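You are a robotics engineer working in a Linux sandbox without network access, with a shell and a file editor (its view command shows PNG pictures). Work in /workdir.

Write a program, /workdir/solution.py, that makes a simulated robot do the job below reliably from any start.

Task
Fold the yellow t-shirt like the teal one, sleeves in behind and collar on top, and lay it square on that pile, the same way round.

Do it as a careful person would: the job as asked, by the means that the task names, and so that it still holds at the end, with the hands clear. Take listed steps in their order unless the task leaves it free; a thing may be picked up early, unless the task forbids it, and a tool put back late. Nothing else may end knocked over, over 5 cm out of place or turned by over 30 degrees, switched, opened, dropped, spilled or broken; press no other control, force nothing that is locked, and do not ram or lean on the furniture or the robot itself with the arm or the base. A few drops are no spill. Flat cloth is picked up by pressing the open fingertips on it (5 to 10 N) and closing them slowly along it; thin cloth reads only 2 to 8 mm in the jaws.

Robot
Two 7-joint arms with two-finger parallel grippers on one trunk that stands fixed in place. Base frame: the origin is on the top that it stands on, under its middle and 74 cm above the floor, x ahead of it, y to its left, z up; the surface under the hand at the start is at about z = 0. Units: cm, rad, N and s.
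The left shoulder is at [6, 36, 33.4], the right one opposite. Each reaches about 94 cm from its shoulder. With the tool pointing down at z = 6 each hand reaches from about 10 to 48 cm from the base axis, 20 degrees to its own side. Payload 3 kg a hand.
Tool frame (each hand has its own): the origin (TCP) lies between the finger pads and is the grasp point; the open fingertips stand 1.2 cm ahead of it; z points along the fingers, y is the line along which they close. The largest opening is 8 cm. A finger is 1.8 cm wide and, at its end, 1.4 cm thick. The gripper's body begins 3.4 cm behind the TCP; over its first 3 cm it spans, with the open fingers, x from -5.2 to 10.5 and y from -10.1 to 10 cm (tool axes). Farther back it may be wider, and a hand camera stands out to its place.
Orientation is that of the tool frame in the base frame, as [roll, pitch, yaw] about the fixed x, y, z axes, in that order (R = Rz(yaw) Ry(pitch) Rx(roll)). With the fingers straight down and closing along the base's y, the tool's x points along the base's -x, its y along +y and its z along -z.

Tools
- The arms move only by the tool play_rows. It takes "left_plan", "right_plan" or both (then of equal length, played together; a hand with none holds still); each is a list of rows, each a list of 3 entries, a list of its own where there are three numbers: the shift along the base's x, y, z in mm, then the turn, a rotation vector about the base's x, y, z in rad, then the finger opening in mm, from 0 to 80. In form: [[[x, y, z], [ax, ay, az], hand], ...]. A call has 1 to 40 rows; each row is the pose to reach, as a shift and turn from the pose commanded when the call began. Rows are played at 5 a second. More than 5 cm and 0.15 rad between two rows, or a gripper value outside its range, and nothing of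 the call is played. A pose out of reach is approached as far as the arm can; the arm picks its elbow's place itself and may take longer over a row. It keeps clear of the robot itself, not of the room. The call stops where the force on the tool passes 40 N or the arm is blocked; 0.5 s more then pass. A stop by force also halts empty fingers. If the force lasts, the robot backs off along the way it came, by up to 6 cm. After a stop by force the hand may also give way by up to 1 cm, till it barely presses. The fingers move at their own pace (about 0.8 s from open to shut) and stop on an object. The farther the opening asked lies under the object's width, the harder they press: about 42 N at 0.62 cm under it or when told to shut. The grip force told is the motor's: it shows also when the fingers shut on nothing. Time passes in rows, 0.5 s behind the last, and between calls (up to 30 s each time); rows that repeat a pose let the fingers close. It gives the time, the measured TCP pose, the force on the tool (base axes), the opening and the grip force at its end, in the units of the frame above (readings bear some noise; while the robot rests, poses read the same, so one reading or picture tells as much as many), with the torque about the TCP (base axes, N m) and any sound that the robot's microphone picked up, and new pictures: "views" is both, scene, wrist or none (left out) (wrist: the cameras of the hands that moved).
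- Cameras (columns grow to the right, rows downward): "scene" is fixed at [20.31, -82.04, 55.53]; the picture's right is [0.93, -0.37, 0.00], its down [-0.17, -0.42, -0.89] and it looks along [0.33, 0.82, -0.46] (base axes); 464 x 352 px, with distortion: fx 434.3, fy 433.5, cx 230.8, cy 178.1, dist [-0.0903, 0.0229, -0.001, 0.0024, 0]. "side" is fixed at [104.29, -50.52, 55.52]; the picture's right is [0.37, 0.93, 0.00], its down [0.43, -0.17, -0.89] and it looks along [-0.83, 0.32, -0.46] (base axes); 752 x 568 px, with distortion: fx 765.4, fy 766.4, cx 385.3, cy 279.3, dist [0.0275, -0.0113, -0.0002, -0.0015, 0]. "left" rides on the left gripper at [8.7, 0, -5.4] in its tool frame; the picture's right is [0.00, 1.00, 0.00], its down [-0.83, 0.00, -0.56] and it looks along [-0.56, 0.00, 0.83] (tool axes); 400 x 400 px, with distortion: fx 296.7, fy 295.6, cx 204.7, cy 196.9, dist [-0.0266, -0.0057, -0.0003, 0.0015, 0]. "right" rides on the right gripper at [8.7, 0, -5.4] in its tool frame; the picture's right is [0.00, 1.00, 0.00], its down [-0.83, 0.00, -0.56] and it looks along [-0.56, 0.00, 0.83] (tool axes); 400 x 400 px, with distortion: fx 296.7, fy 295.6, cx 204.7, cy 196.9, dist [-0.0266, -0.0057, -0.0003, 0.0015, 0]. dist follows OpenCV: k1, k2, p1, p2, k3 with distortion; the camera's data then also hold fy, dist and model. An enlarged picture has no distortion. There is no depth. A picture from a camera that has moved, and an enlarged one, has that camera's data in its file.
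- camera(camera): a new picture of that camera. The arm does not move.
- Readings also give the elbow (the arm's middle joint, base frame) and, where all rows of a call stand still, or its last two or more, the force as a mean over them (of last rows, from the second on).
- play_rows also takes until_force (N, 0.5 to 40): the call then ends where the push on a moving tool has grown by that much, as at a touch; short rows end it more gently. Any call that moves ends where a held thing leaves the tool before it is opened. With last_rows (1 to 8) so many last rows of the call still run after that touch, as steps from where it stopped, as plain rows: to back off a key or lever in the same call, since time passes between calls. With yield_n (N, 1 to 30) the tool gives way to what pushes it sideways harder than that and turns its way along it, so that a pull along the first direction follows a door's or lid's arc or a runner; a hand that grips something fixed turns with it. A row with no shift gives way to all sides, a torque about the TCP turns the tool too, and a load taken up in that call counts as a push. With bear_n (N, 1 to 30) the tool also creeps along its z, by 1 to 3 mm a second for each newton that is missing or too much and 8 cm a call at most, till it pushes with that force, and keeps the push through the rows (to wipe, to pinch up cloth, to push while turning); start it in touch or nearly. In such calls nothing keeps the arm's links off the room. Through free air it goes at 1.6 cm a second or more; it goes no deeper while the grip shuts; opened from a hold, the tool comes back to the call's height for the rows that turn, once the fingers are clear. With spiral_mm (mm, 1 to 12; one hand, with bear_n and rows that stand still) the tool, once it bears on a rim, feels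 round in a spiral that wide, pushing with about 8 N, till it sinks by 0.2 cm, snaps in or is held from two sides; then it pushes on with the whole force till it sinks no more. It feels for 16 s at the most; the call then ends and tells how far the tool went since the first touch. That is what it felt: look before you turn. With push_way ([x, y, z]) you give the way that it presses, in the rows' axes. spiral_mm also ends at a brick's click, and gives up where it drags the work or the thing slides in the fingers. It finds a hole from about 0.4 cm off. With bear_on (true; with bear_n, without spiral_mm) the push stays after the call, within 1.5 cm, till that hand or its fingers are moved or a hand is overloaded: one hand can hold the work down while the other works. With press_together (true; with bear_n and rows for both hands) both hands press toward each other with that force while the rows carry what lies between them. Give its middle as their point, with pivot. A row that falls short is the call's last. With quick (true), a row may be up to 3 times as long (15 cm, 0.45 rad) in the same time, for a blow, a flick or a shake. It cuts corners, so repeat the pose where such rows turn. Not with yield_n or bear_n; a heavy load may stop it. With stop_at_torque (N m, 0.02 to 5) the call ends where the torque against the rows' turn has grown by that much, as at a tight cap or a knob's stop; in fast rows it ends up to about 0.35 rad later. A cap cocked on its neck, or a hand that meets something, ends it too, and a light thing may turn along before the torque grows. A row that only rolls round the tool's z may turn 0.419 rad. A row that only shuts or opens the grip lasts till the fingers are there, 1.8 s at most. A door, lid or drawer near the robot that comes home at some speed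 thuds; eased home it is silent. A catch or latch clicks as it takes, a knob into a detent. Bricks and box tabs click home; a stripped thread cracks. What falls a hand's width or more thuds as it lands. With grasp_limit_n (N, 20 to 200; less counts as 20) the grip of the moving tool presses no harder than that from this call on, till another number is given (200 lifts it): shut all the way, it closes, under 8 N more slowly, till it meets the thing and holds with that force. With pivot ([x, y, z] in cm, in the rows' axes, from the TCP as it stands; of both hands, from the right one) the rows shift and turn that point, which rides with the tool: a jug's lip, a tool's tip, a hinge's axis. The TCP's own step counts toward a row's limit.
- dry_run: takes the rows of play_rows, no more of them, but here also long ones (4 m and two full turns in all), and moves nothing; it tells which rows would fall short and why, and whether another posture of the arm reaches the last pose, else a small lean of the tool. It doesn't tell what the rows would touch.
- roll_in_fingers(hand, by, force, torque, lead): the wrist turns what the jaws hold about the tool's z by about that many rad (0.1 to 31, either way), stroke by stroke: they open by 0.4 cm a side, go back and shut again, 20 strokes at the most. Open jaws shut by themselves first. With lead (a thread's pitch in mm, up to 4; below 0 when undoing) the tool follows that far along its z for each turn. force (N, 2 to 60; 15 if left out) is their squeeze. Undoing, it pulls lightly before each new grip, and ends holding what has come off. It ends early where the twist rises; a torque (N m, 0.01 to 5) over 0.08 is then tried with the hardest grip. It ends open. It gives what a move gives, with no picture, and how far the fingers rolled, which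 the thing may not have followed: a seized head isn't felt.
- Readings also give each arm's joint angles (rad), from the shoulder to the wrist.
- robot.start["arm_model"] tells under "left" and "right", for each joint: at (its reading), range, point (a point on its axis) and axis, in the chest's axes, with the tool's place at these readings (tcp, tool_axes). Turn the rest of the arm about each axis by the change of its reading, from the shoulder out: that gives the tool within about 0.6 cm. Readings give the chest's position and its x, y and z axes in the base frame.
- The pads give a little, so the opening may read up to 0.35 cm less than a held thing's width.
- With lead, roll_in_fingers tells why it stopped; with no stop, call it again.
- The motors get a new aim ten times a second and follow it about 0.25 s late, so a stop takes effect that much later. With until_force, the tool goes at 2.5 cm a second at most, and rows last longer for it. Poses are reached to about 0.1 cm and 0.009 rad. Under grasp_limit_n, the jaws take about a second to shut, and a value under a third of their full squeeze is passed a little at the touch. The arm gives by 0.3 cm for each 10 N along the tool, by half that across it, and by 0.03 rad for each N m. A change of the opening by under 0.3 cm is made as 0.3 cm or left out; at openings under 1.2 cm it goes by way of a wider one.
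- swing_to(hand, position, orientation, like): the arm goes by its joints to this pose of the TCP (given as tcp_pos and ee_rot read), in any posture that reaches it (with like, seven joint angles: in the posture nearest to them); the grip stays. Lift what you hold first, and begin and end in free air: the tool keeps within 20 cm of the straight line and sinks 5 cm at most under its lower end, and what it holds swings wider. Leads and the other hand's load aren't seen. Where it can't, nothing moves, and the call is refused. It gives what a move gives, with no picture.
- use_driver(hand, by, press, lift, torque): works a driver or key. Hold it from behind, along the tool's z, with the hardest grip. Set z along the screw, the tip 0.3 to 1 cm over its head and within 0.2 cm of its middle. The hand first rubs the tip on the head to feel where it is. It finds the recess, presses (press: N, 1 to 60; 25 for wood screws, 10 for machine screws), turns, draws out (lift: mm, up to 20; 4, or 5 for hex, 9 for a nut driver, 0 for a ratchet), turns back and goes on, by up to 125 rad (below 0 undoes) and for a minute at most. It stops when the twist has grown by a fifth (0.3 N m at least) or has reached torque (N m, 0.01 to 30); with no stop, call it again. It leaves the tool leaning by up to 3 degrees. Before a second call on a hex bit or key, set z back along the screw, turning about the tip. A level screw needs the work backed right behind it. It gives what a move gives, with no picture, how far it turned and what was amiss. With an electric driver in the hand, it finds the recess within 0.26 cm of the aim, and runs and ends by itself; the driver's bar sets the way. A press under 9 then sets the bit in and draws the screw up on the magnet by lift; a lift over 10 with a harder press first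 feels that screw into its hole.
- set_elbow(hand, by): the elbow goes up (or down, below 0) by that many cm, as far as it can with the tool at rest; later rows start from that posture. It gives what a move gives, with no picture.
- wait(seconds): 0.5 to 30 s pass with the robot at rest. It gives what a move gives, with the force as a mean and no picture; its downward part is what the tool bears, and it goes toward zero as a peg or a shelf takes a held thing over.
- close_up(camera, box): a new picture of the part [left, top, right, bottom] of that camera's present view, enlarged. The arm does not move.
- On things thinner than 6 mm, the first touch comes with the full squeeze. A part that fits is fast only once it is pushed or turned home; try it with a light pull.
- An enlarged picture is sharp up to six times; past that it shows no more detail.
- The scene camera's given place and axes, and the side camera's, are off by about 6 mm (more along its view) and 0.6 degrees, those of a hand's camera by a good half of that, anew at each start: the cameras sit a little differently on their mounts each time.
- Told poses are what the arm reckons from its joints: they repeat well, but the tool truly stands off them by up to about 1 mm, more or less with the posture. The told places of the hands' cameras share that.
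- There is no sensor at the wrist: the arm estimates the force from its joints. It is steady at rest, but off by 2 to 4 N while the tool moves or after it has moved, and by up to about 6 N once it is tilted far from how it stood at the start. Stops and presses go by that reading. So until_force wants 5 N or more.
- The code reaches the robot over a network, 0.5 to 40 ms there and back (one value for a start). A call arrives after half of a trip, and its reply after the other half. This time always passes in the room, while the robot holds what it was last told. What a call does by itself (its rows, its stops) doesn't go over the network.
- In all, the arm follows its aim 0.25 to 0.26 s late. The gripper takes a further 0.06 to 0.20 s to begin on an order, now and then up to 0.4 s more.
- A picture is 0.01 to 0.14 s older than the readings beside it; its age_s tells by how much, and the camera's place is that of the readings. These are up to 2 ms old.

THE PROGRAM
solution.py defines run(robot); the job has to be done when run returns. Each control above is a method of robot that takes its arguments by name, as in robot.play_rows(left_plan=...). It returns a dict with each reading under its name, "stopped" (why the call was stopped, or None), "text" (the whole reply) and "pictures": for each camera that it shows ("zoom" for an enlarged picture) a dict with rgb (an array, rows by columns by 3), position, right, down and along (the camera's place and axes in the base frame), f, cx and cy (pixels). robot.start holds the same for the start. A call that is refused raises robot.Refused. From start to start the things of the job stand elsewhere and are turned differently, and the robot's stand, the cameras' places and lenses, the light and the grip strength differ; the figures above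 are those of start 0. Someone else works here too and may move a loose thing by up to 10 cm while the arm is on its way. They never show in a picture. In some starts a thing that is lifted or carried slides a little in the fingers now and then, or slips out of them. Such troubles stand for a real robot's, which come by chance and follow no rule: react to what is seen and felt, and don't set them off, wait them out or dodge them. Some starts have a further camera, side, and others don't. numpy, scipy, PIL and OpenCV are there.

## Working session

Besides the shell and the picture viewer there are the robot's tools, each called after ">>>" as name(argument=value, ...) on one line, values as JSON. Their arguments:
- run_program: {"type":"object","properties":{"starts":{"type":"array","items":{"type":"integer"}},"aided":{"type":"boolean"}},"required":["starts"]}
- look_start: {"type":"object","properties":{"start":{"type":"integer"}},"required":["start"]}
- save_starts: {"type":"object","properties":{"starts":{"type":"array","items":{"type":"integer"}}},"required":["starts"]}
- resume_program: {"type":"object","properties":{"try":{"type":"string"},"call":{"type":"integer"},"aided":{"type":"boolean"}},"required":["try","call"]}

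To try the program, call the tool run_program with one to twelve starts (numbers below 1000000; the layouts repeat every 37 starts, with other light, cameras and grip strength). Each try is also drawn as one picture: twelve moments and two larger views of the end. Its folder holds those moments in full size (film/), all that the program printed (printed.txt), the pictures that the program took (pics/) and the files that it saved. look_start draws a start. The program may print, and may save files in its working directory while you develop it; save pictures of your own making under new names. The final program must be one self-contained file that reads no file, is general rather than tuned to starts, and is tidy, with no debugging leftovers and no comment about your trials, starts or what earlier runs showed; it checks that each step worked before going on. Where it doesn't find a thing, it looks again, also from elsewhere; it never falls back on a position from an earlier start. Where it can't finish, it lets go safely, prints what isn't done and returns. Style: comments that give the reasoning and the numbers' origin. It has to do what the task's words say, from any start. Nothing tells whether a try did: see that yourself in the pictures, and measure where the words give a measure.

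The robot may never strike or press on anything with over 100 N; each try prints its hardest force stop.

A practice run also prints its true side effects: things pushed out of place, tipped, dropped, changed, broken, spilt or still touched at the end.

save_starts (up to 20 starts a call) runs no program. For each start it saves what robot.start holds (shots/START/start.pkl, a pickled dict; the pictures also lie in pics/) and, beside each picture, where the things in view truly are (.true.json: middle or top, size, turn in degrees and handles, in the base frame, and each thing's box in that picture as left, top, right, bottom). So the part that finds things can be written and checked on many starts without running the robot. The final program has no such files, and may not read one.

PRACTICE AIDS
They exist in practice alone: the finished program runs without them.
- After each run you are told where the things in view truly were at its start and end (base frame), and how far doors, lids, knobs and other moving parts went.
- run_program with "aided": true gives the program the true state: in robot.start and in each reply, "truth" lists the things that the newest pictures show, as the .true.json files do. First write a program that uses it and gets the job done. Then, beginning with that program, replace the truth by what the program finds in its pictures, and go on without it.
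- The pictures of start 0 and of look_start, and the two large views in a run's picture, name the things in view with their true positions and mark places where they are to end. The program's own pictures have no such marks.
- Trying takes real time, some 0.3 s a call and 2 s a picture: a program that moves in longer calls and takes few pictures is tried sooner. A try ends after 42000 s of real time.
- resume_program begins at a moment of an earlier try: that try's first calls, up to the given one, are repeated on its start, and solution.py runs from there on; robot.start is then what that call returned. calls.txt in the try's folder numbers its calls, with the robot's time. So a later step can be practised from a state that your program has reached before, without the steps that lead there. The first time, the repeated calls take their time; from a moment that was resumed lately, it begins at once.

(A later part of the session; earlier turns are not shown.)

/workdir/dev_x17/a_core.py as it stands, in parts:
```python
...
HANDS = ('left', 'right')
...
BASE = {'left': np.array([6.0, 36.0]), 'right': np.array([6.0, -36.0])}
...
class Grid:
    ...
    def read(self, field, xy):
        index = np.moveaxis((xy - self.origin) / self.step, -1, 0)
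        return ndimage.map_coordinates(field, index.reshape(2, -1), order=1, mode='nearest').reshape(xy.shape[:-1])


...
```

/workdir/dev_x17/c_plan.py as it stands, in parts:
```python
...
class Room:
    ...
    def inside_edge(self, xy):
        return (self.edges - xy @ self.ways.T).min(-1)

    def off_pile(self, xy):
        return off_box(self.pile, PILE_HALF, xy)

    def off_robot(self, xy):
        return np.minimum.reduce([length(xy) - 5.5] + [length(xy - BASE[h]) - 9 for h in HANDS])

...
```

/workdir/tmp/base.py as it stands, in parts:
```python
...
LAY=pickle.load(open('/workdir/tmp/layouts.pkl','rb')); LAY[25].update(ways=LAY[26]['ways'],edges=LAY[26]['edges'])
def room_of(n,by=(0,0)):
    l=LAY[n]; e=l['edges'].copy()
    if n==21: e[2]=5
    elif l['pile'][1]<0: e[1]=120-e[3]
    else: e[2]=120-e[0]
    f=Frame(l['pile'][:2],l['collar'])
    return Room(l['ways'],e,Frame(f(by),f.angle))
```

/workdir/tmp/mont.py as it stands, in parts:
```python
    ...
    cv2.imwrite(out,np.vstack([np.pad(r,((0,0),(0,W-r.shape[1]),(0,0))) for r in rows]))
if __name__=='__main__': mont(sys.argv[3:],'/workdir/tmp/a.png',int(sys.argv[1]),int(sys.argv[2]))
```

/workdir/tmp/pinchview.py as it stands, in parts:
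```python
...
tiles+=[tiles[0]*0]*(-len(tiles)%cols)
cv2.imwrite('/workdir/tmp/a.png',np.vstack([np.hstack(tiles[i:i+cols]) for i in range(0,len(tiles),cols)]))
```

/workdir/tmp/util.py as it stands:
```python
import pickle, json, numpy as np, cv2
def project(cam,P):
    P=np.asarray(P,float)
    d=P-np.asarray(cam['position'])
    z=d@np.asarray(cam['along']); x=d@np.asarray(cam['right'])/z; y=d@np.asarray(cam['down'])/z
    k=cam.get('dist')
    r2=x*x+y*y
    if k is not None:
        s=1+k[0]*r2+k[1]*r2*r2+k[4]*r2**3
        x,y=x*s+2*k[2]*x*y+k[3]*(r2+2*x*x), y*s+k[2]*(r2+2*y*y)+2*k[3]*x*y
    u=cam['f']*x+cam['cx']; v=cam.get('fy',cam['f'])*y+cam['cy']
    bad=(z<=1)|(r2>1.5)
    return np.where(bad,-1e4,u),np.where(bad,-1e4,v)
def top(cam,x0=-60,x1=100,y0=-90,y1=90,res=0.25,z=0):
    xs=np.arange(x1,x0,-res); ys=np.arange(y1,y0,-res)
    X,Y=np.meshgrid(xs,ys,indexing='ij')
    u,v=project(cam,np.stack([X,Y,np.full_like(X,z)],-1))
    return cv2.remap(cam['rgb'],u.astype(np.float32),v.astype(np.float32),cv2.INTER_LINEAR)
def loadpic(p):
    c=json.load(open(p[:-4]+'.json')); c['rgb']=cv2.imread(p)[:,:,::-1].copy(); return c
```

```bash
cd /workdir; cat tmp/t107.py tmp/t108.py tmp/base.py; ls runs | tail -40
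```

```text
exec(open('/workdir/tmp/base.py').read())
for n in range(37):
    r=room_of(n)
    if r.pile.origin[1]>-20 or n in (0,3,4,7,12,17,20,28): print(n,'ways',np.degrees(bearing(r.ways)).round(),'edges',r.edges,'pile',r.pile.origin.round(1),round(np.degrees(r.pile.angle)),'along',(r.pile.origin@r.ways.T).round(1)[[0,3]],'heap',np.round(LAY[n]['heap']['corners'],0)[:,:2].mean(0))
exec(open('/workdir/tmp/base.py').read())
def show(room,tag):
    out=[]
    for kind in ('side','hem','shoulders'):
        best={}
        for h in HANDS:
            for s in sites(room,kind,h):
                key=(h if kind!='side' else (h,s.frame.sign))
                best.setdefault(key,s)
        out.append(kind+' '+' | '.join(f"{s.total:.1f} {s.frame([0,-21]).round().astype(int).tolist()}/{np.degrees(s.frame.angle):.0f}{'+' if s.frame.sign>0 else '-'} d{s.lay.drag}" for k,s in sorted(best.items(),key=lambda kv:kv[1].total)[:3]))
    print(tag,room.pile.origin.round(),*out,sep='\n     ',flush=True)
for n in map(int,sys.argv[1:]):
    r=room_of(n); home=r.pile
    along=home.origin@r.ways[0]
    x=max(min(r.edges[0]-7,56)-along,0); y=16-home.origin@r.ways[1]
    m=r.with_pile(Frame(home([x,y]),home.angle)); m.docks=[(0,m.pile)]
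    dc,bd=docking_costs,best_dock
    docking_costs=lambda room,p:np.zeros((1,len(p))); best_dock=lambda *a:(0,None)
    show(m,f'{n} mirror {x:.0f},{y:.0f}')
    for room in list(waiting_rooms(r))[1:]:
        show(room,f'{n} waiting {home.local(room.pile.origin).round()}')
    docking_costs,best_dock=dc,bd
import sys,pickle,numpy as np
sys.path.insert(0,'/workdir/tmp')
src=''.join(open(f'/workdir/dev/{f}.py').read() for f in ('a_core','b_arms','c_plan','d_shirt','e_see','f_moves','g_job'))
class L_:
    def __call__(s,*a): pass
LOG=L_()
exec(src)
LAY=pickle.load(open('/workdir/tmp/layouts.pkl','rb')); LAY[25].update(ways=LAY[26]['ways'],edges=LAY[26]['edges'])
def room_of(n,by=(0,0)):
    l=LAY[n]; e=l['edges'].copy()
    if n==21: e[2]=5
    elif l['pile'][1]<0: e[1]=120-e[3]
    else: e[2]=120-e[0]
    f=Frame(l['pile'][:2],l['collar'])
    return Room(l['ways'],e,Frame(f(by),f.angle))
027_start57
027_start59
027_start60
027_start67
028_start41
028_start43
028_start47
028_start50
028_start51
028_start54
028_start55
028_start56
028_start57
028_start59
028_start60
028_start67
029_start48
029_start53
029_start61
029_start62
029_start64
029_start71
029_start74
029_start75
029_start78
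029_start83
029_start84
029_start92
030_start222
030_start223
030_start225
030_start227
030_start229
030_start234
030_start235
030_start239
030_start242
030_start243
030_start250
030_start256
```

```bash
cd /workdir
cat > tmp/t110.py <<'E'
exec(open('/workdir/tmp/base.py').read())
def draw(n,extra=None,px=3.6):
    r=room_of(n); W=int(130*px); img=np.full((W,W,3),255,np.uint8)
    P=lambda xy:np.stack([(65-np.asarray(xy)[...,1])*px,(95-np.asarray(xy)[...,0])*px],-1).astype(np.int32)
    g=Grid((30,0),65,1/px); 
    xy=np.stack(np.meshgrid(95-np.arange(W)/px,65-np.arange(W)/px,indexing='ij'),-1)
    img[r.inside_edge(xy)>0]=(215,235,215); img[r.off_robot(xy)<0]=(90,90,90); img[r.off_pile(xy)<0]=(0,150,160)
    cv2.circle(img,tuple(P(r.pile([0,9])).tolist()),5,(255,255,255),-1)
    cv2.polylines(img,[P(np.array(LAY[n]['heap']['corners'])[:,:2])],True,(220,180,0),2)
    for h in HANDS:
        for rad in (22,80): cv2.circle(img,tuple(P(BASE[h]).tolist()),int(rad*px),(200,120,120),1)
    cv2.putText(img,str(n),(5,20),0,0.7,(0,0,0),2)
    return img,P
if __name__=='__main__':
    ims=[draw(n)[0] for n in (1,2,5,6,8,10,13,16,23,34,21,0)]
    from PIL import Image
    Image.fromarray(np.vstack([np.hstack(ims[i:i+4]) for i in (0,4,8)])).save('/workdir/tmp/a.png')
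E
python tmp/t110.py
```

```text
(no output)
```

View /workdir/tmp/a.png

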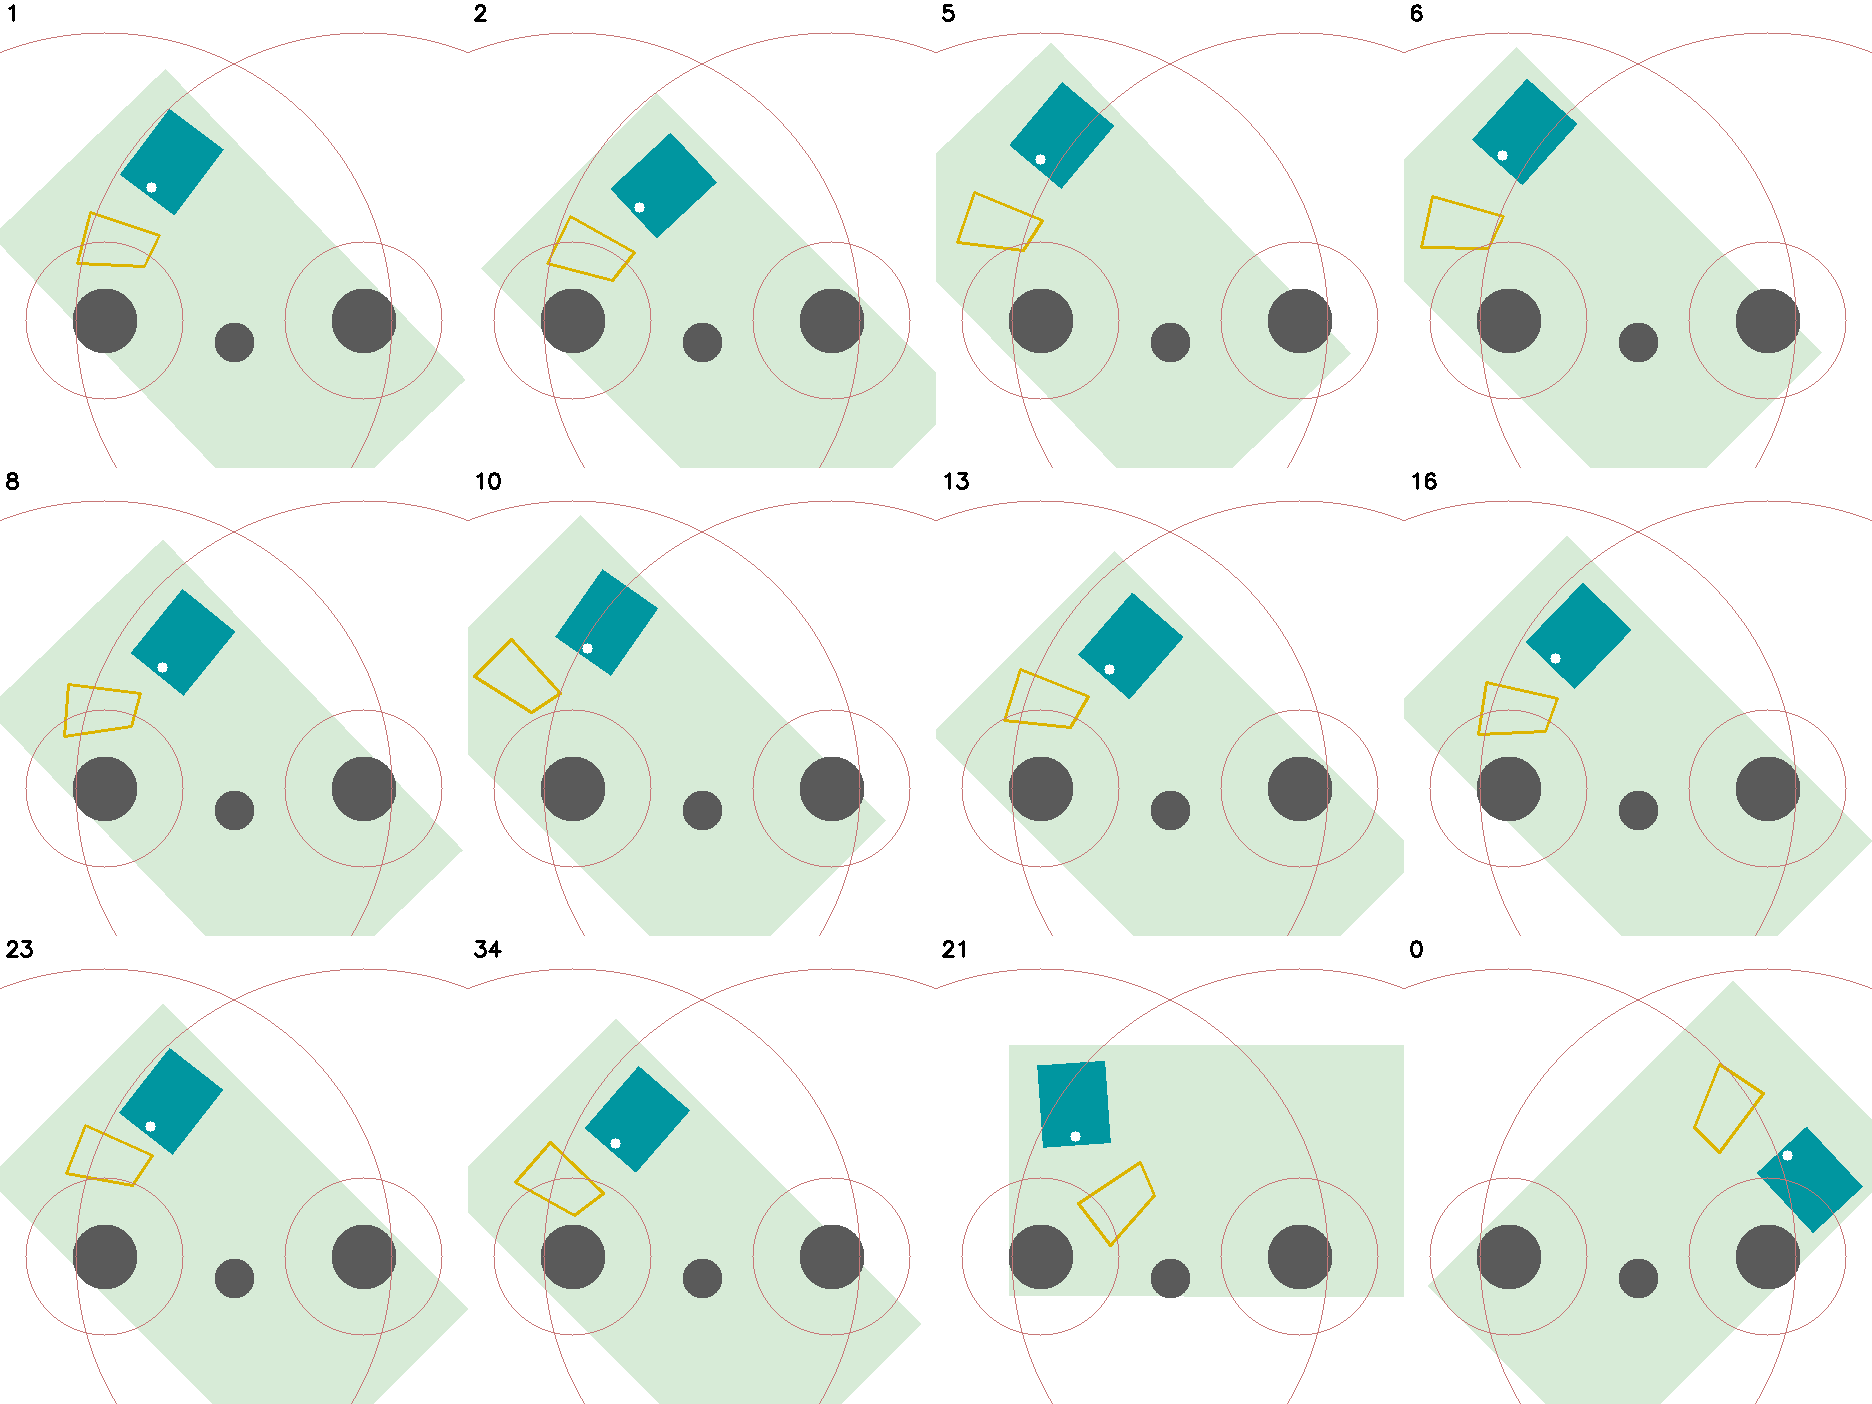

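```bash
cd /workdir; for s in 223 227 235 256; do echo "== $s"; awk '/^m[0-9]+ t=/{t=$2} /^(CONE|WIDE|END LAY|SIDE|TRANSFER|SETBACK|END |FAILED|NoWay|REPINCH|HOME|PUSH |waiting|tops)/{print t, $0}' runs/030_start$s/log.txt | cut -c1-130 | head -48; done; cat tmp/watch.py
```

```text
== 223
t=5.1 waiting [0.0, 0.0] 10.85
t=5.1 waiting [-39.0, -0.0] 5.72
t=41.5 PUSH left [-39.0, -0.0] lean 0.0 yaw 1.57 at [10.15, 0.0]
t=58.8 tops [] corners [(1.25, [19.2, 24.5]), (1.29, [35.4, 41.5]), (1.38, [26.6, 19.4]), (1.38, [19.6, 43.0])]
t=58.8 NoWay lay_on_side no place to take the cloth to
t=58.8 NoWay lay_by_hem no place to take the cloth to
t=58.8 NoWay lay_by_shoulders no place to take the cloth to
t=58.8 CONE [33.53, 40.49] lobe 0 False
t=95.7 WIDE [26.37, 26.64] 150 1 sleeve hand left laycost 0.0
t=113.5 tops [(0.15, 1), (0.46, -1)] corners [(0.64, [45.8, -1.4]), (1.41, [13.8, 5.9]), (2.06, [36.1, 48.3])]
t=113.5 NoWay lay_on_side no place to take the cloth to
t=113.5 NoWay lay_by_hem no place to take the cloth to
t=128.5 END LAY shoulders [44.71, 25.53] 130 drag 11
t=150.2 tops [] corners [(0.25, [48.2, -0.5]), (0.4, [71.4, 21.8]), (0.54, [46.8, 50.0]), (0.65, [21.8, 16.6])]
t=150.2 NoWay lay_on_side no place to take the cloth to
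t=165.2 END LAY hem [36.47, 18.71] 220 drag 7
t=184.3 tops [] corners [(0.25, [64.4, 22.0]), (0.25, [43.6, 45.3]), (0.75, [42.6, -6.5]), (1.42, [12.9, 25.1])]
t=199.5 SIDE berth [48.0, 26.0] 320 -1 drag 14 last True
t=247.7 REPINCH ['left', 'right'] [0.24, 0.0]
t=279.4 PUSH left [14.96, -1.19] lean 0.0 yaw 1.57 at [-10.15, -0.0]
t=304.3 TRANSFER {'far': 2.0, 'land': 0.0}
t=327.1 PUSH right [-15.04, -0.53] lean 0.45 yaw -1.57 at [10.69, 0.02]
t=340.2 tops [] corners [(0.55, [41.8, -13.9]), (0.63, [32.9, -27.2]), (0.92, [14.6, -18.7]), (0.92, [25.7, -0.2])]
t=340.2 CONE [25.88, -3.09] lobe 0 False
t=368.8 WIDE [26.37, 26.64] 150 1 sleeve hand left laycost 0.0
t=386.8 tops [] corners [(0.4, [37.3, 47.2]), (0.54, [44.6, 4.5]), (0.65, [54.6, 37.9]), (0.77, [12.6, 5.0])]
t=386.8 NoWay lay_on_side no place to take the cloth to
t=401.3 END LAY hem [43.88, 21.32] 340 drag 11
t=420.2 tops [(0.11, 1), (0.42, -1)] corners [(0.33, [17.0, 13.5]), (0.4, [41.7, -4.8]), (0.72, [68.5, 17.0]), (0.74, [25.3, 44.2]
t=420.2 NoWay lay_on_side no place to take the cloth to
t=431.6 END LAY hem [36.47, 20.71] 220 drag 7
t=451.0 tops [(0.25, 1)] corners [(0.25, [44.0, 48.1]), (0.31, [64.7, 24.9]), (0.52, [38.3, -1.8]), (0.76, [13.3, 33.9])]
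t=466.4 SIDE berth [48.0, 26.0] 320 -1 drag 14 last True
t=515.2 REPINCH ['right'] [0.24]
t=543.3 PUSH left [18.1, -0.02] lean 0.0 yaw 1.57 at [-10.15, -0.0]
t=567.8 REPINCH ['left'] [0.35]
t=573.0 REPINCH ['left'] [0.33]
t=577.6 TRANSFER {'far': 2.0, 'land': 0.0}
t=593.7 HOME [-21.43, -1.77] -2.72 0.79
t=600.4 PUSH left [21.32, 2.79] lean 0.45 yaw 1.57 at [-10.69, -0.03]
t=609.7 HOME [-1.08, -2.56] -0.88 0.93
t=614.8 PUSH right [1.04, 2.58] lean 0.45 yaw -3.14 at [0.01, -12.69]
t=625.3 HOME [-0.36, -0.86] 0.08 0.93
t=625.3 END done
== 227
t=4.7 waiting [0.0, 0.0] 12.35
t=4.7 waiting [-48.0, -0.0] 11.12
t=4.7 waiting [12.0, 0.0] 7.41
t=41.0 PUSH left [12.0, 0.0] lean 0.0 yaw 1.57 at [-10.15, -0.0]
t=53.1 tops [] corners [(1.2, [26.0, 58.6]), (1.21, [24.0, 41.4]), (1.26, [30.9, 35.0]), (1.33, [40.7, 56.2])]
t=53.1 NoWay lay_on_side no place to take the cloth to
t=53.1 NoWay lay_by_hem no place to take the cloth to
t=53.1 NoWay lay_by_shoulders no place to take the cloth to
t=53.1 CONE [40.23, 54.09] lobe 0 False
t=91.1 WIDE [22.86, 32.57] 160 1 sleeve hand left laycost 0.0
t=109.7 tops [(0.16, 1), (0.42, -1)] corners [(0.64, [47.5, 8.8]), (1.07, [14.8, 11.5]), (1.66, [31.1, 55.9])]
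t=109.7 NoWay lay_on_side no place to take the cloth to
t=109.7 NoWay lay_by_hem no place to take the cloth to
t=122.2 END LAY shoulders [30.47, 12.71] 220 drag 3
t=139.0 tops [] corners [(0.46, [36.5, 38.8]), (0.68, [54.1, 16.3]), (0.71, [7.6, 15.1]), (1.06, [39.9, -10.2])]
t=139.0 NoWay lay_on_side no place to take the cloth to
t=154.8 END LAY hem [34.47, 16.71] 220 drag 3
t=174.1 tops [] corners [(0.49, [44.2, 41.0]), (0.55, [63.1, 19.2]), (0.79, [13.9, 20.4]), (1.85, [47.2, -1.1])]
t=191.0 SIDE berth [38.0, 6.0] 40 1 drag 4 last True
t=248.5 REPINCH ['right'] [0.24]
t=281.1 PUSH left [-6.58, 0.37] lean 0.0 yaw -1.57 at [10.15, 0.0]
t=303.6 REPINCH ['right'] [0.37]
t=308.9 REPINCH ['right'] [0.37]
t=317.6 TRANSFER {'far': 0.0, 'land': 2.0}
t=334.8 tops [] corners [(0.56, [76.4, 33.0]), (0.61, [67.8, 20.9]), (0.94, [49.7, 26.2]), (1.05, [54.0, 41.8])]
t=334.8 CONE [53.99, 40.2] lobe 0 False
t=369.2 WIDE [22.86, 26.57] 160 1 sleeve hand left laycost 0.0
t=388.6 tops [] corners [(0.31, [31.2, 49.0]), (0.52, [44.4, 9.2]), (0.66, [48.7, 36.7]), (1.06, [13.8, 4.2])]
t=388.6 NoWay lay_on_side no place to take the cloth to
t=388.6 NoWay lay_by_hem no place to take the cloth to
t=388.6 NoWay lay_by_shoulders no place to take the cloth to
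t=388.6 CONE [31.65, 47.23] hem True
t=419.7 WIDE [23.62, 20.16] 160 -1 sleeve hand right laycost 0.0
t=437.0 tops [] corners [(0.41, [45.5, 3.4]), (0.47, [31.3, 42.4]), (0.81, [14.9, -2.8]), (1.05, [49.1, 32.5])]
t=437.0 NoWay lay_on_side no place to take the cloth to
t=437.0 NoWay lay_by_hem no place to take the cloth to
t=437.0 NoWay lay_by_shoulders no place to take the cloth to
t=437.0 CONE [16.71, -1.47] lobe 0 False
t=465.8 WIDE [22.73, 17.14] 170 -1 sleeve hand right laycost 0.0
t=484.2 END capped
== 235
t=5.3 waiting [0.0, 0.0] 17.46
t=5.3 waiting [-30.0, 0.0] 6.46
t=41.6 PUSH left [-30.0, 0.0] lean 0.0 yaw 1.57 at [10.15, 0.0]
t=58.1 tops [] corners [(1.18, [21.7, 27.7]), (1.26, [38.9, 43.3]), (1.26, [28.8, 21.5]), (1.33, [23.4, 45.1])]
t=58.1 NoWay lay_on_side no place to take the cloth to
t=58.1 NoWay lay_by_hem no place to take the cloth to
t=58.1 NoWay lay_by_shoulders no place to take the cloth to
t=58.1 CONE [37.79, 41.74] lobe 0 False
t=95.5 WIDE [22.86, 24.57] 160 1 sleeve hand left laycost 0.0
t=113.5 tops [(0.17, 1), (0.52, -1)] corners [(0.55, [47.6, 0.3]), (1.48, [14.9, 2.0]), (1.62, [30.4, 46.5])]
t=113.5 NoWay lay_on_side no place to take the cloth to
t=113.5 NoWay lay_by_hem no place to take the cloth to
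t=128.8 REPINCH ['right'] [0.0]
t=137.5 END LAY shoulders [36.47, 19.29] 140 drag 11
t=155.0 tops [] corners [(0.38, [42.3, -6.8]), (0.41, [62.9, 16.7]), (0.82, [14.4, 19.1]), (1.01, [33.0, 41.3])]
t=155.0 NoWay lay_on_side no place to take the cloth to
t=165.8 REPINCH ['left'] [0.19]
t=174.5 END LAY hem [34.47, 14.71] 220 drag 3
t=193.3 tops [] corners [(0.26, [63.3, 16.5]), (0.33, [42.9, 40.5]), (0.93, [12.4, 22.4]), (1.21, [39.4, -6.7])]
t=193.3 NoWay lay_on_side no place to take the cloth to
t=193.3 NoWay lay_by_hem no place to take the cloth to
t=193.3 NoWay lay_by_shoulders no place to take the cloth to
t=193.3 CONE [61.39, 16.65] hem True
t=220.0 WIDE [22.86, 24.57] 160 1 sleeve hand left laycost 0.0
t=237.0 tops [(0.17, 1)] corners [(0.57, [47.3, 7.2]), (0.94, [31.4, 48.6]), (1.69, [15.4, 1.7])]
t=237.0 NoWay lay_on_side no place to take the cloth to
t=237.0 NoWay lay_by_hem no place to take the cloth to
t=251.8 END LAY shoulders [36.47, 19.29] 140 drag 11
t=273.3 tops [] corners [(0.39, [47.2, -1.6]), (0.41, [54.9, 23.6]), (1.17, [36.1, 43.1])]
t=273.3 NoWay lay_on_side no place to take the cloth to
t=273.3 NoWay lay_by_hem no place to take the cloth to
t=273.3 NoWay lay_by_shoulders no place to take the cloth to
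t=273.3 CONE [46.39, 0.07] hem True
t=303.3 WIDE [22.86, 24.57] 160 1 sleeve hand left laycost 0.0
t=321.3 tops [(0.11, 1)] corners [(0.61, [48.7, 1.8]), (1.24, [30.6, 46.3]), (2.09, [16.3, 2.2])]
t=321.3 NoWay lay_on_side no place to take the cloth to
t=321.3 NoWay lay_by_hem no place to take the cloth to
t=336.8 END LAY shoulders [36.47, 19.29] 140 drag 11
t=353.4 tops [] corners [(0.21, [43.2, -6.9]), (0.59, [61.9, 18.6]), (1.96, [19.7, 7.7])]
t=353.4 NoWay lay_on_side no place to take the cloth to
t=368.8 END LAY hem [34.47, 14.71] 220 drag 3
t=387.4 tops [] corners [(0.3, [63.0, 16.4]), (0.58, [42.4, 39.9]), (1.02, [37.8, -8.7]), (1.44, [16.7, 26.3])]
t=387.4 NoWay lay_on_side no place to take the cloth to
t=387.4 NoWay lay_by_hem no place to take the cloth to
t=387.4 NoWay lay_by_shoulders no place to take the cloth to
t=387.4 CONE [61.09, 16.53] hem True
t=422.8 WIDE [22.86, 24.57] 160 1 sleeve hand left laycost 0.0
t=441.0 tops [(0.13, 1), (0.44, -1)] corners [(0.7, [47.4, 0.6]), (1.82, [15.1, 1.7]), (1.83, [30.2, 47.0])]
== 256
t=5.1 waiting [0.0, 0.0] 30.39
t=5.1 waiting [-33.0, -0.0] 12.3
t=5.1 waiting [15.0, 0.0] 14.75
t=41.7 PUSH left [-33.0, -0.0] lean 0.0 yaw 1.57 at [10.15, -0.0]
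t=59.8 tops [] corners [(1.23, [20.4, 28.2]), (1.32, [16.1, 37.1]), (1.32, [24.0, 52.3]), (1.33, [37.6, 44.5])]
t=59.8 NoWay lay_on_side no place to take the cloth to
t=59.8 NoWay lay_by_hem no place to take the cloth to
t=59.8 NoWay lay_by_shoulders no place to take the cloth to
t=59.8 CONE [35.5, 44.1] lobe 0 False
t=96.5 WIDE [22.37, 30.64] 150 1 sleeve hand left laycost 0.0
t=116.1 tops [(0.17, 1)] corners [(0.78, [43.4, 3.5]), (0.94, [34.0, 51.7]), (2.04, [10.0, 9.8])]
t=116.1 NoWay lay_on_side no place to take the cloth to
t=116.1 NoWay lay_by_hem no place to take the cloth to
t=131.2 END LAY shoulders [38.27, 19.0] 150 drag 11
t=146.5 tops [] corners [(0.42, [45.2, -3.7]), (0.44, [63.7, 21.9]), (1.11, [42.1, 43.7]), (1.65, [24.9, 4.0])]
t=146.5 NoWay lay_on_side no place to take the cloth to
t=146.5 NoWay lay_by_hem no place to take the cloth to
t=146.5 NoWay lay_by_shoulders no place to take the cloth to
t=146.5 CONE [62.02, 21.39] hem True
t=182.7 WIDE [23.62, 34.16] 160 -1 sleeve hand right laycost 0.0
t=200.6 tops [(0.14, -1)] corners [(0.79, [57.8, 35.6]), (1.16, [15.4, 12.7]), (1.44, [33.2, 56.2])]
t=200.6 NoWay lay_on_side no place to take the cloth to
t=200.6 NoWay lay_by_hem no place to take the cloth to
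t=218.1 END LAY shoulders [37.0, 23.73] 60 drag 7
t=235.6 tops [] corners [(0.15, [13.1, 13.4]), (0.45, [40.0, -2.5]), (1.95, [29.5, 45.7])]
t=235.6 NoWay lay_on_side no place to take the cloth to
t=248.5 END LAY hem [39.88, 23.32] 340 drag 11
t=268.6 tops [(0.24, 1)] corners [(0.26, [12.3, 16.0]), (0.31, [23.2, 45.9]), (1.2, [39.6, -2.6]), (1.29, [58.3, 38.9])]
t=286.1 SIDE berth [32.0, 26.0] 70 -1 drag 14 last True
t=335.7 SETBACK the arms have no way for the next step
t=362.1 SETBACK the arms have no way for the next step
t=381.9 SETBACK the arms have no way for the next step
t=399.9 SETBACK the arms have no way for the next step
t=418.1 SETBACK the arms have no way for the next step
t=438.8 SETBACK the arms have no way for the next step
t=444.3 tops [] corners [(0.55, [27.0, 2.3]), (0.59, [14.1, 8.9]), (0.6, [44.0, 40.9]), (0.78, [29.5, 47.9])]
t=444.3 CONE [26.45, 4.14] hem True
t=472.7 WIDE [22.37, 30.64] 150 1 sleeve hand left laycost 0.0
t=492.4 tops [(0.32, 1)] corners [(0.4, [42.0, 10.9]), (1.07, [33.2, 53.4]), (2.0, [10.3, 10.2])]
t=492.4 NoWay lay_on_side no place to take the cloth to
t=492.4 NoWay lay_by_hem no place to take the cloth to
t=503.1 END LAY shoulders [38.27, 19.0] 150 drag 11
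t=524.4 tops [] corners [(0.39, [61.6, 19.6]), (0.62, [45.9, -4.6]), (0.99, [28.9, 39.2])]
t=524.4 NoWay lay_on_side no place to take the cloth to
t=524.4 NoWay lay_by_hem no place to take the cloth to
t=524.4 NoWay lay_by_shoulders no place to take the cloth to
t=524.4 CONE [59.92, 19.03] hem True
t=539.3 REPINCH ['left'] [0.0]
import sys,glob,os,re,ast,numpy as np,cv2
sys.path.insert(0,'/workdir/dev'); sys.path.insert(0,'/workdir/tmp')
from a_core import *
import util
def entries(d,pat):
    out=[];last=None
    for l in open(d+'/log.txt'):
        m=re.match(r'(.*) PICS (\d+)',l)
        if m and re.search(pat,m.group(1)): last=[m.group(1),m.group(2),None]; out.append(last)
        elif m: last=None
        m=re.match(r'(.*) TRUTH (\[\[.*\]\]) neck (\[.*?\])',l)
        if m and last: last[2]=ast.literal_eval(m.group(2))+[ast.literal_eval(m.group(3))]
    keep=[]
    for e in out:
        if keep and e[2] and keep[-1][2] and abs(np.array(e[2])-keep[-1][2]).max()<1.0 and e[0]==keep[-1][0]: continue
        keep.append(e)
    return keep
def view(a,c,half,n,z=0.5):
    res=2*half/n; g=(np.arange(n)*res-half)
    P=np.array(c)+(-g)[:,None,None]*unit(0.)+g[None,:,None]*unit(-np.pi/2)
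    u,v=project(a,np.dstack([P,np.full((n,n),z)])); im=cv2.remap(a['rgb'],u,v,cv2.INTER_CUBIC)
    ok=im.sum(-1)>0
    return np.ascontiguousarray(np.clip(im*(170/np.percentile(im[ok],85)),0,255).astype(np.uint8))
def load(d,num):
    return [util.loadpic(f) for k in (num,'%03d'%(int(num)-1)) for f in glob.glob(f'{d}/pics/{k}_*.png') if 'left' in f or 'right' in f]
if __name__=='__main__':
    pat,cols,n=sys.argv[1],int(sys.argv[2]),int(sys.argv[3]); half=float(os.environ.get('HALF',32))
    ims=[]
    for d in sys.argv[4:]:
        for tag,num,tr in entries(d,pat):
            for a in load(d,num)[:1]:
                z=5.5 if 'END' in tag else 0.5
                g=Grid((35,-5),60,0.5); m=largest(g.sample(a,is_yellow(a['rgb']),z)>0.5); p=g.xy[m]; c=(p.max(0)+p.min(0))/2 if len(p) else np.array((35,0))
                im=view(a,c,half,n,z); cv2.putText(im,d.split('_start')[1]+' '+num+' '+tag.split()[-1],(4,14),0,0.5,(255,255,255))
                for name,q in zip(('H2','H1','S1','S2','N'),tr or []):
                    u,v=int((half-(q[1]-c[1]))*n/2/half),int((half-(q[0]-c[0]))*n/2/half)
                    col=(255,0,255) if q[2]<4 and q[2]>-1 else (0,255,255)
                    cv2.circle(im,(u,v),2,col,-1); cv2.putText(im,name,(u+3,v-3),0,0.35,col)
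                ims.append(im)
    ims+=[np.zeros_like(ims[0])]*(-len(ims)%cols)
    cv2.imwrite('/workdir/tmp/a.png',np.vstack([np.hstack(ims[i:i+cols]) for i in range(0,len(ims),cols)])[:,:,::-1])
```

```bash
cd /workdir; HALF=36 python tmp/watch.py 'LOOK (open|side)' 7 280 runs/030_start223 runs/030_start227 runs/030_start235 runs/030_start256
```

```text
(no output)
```

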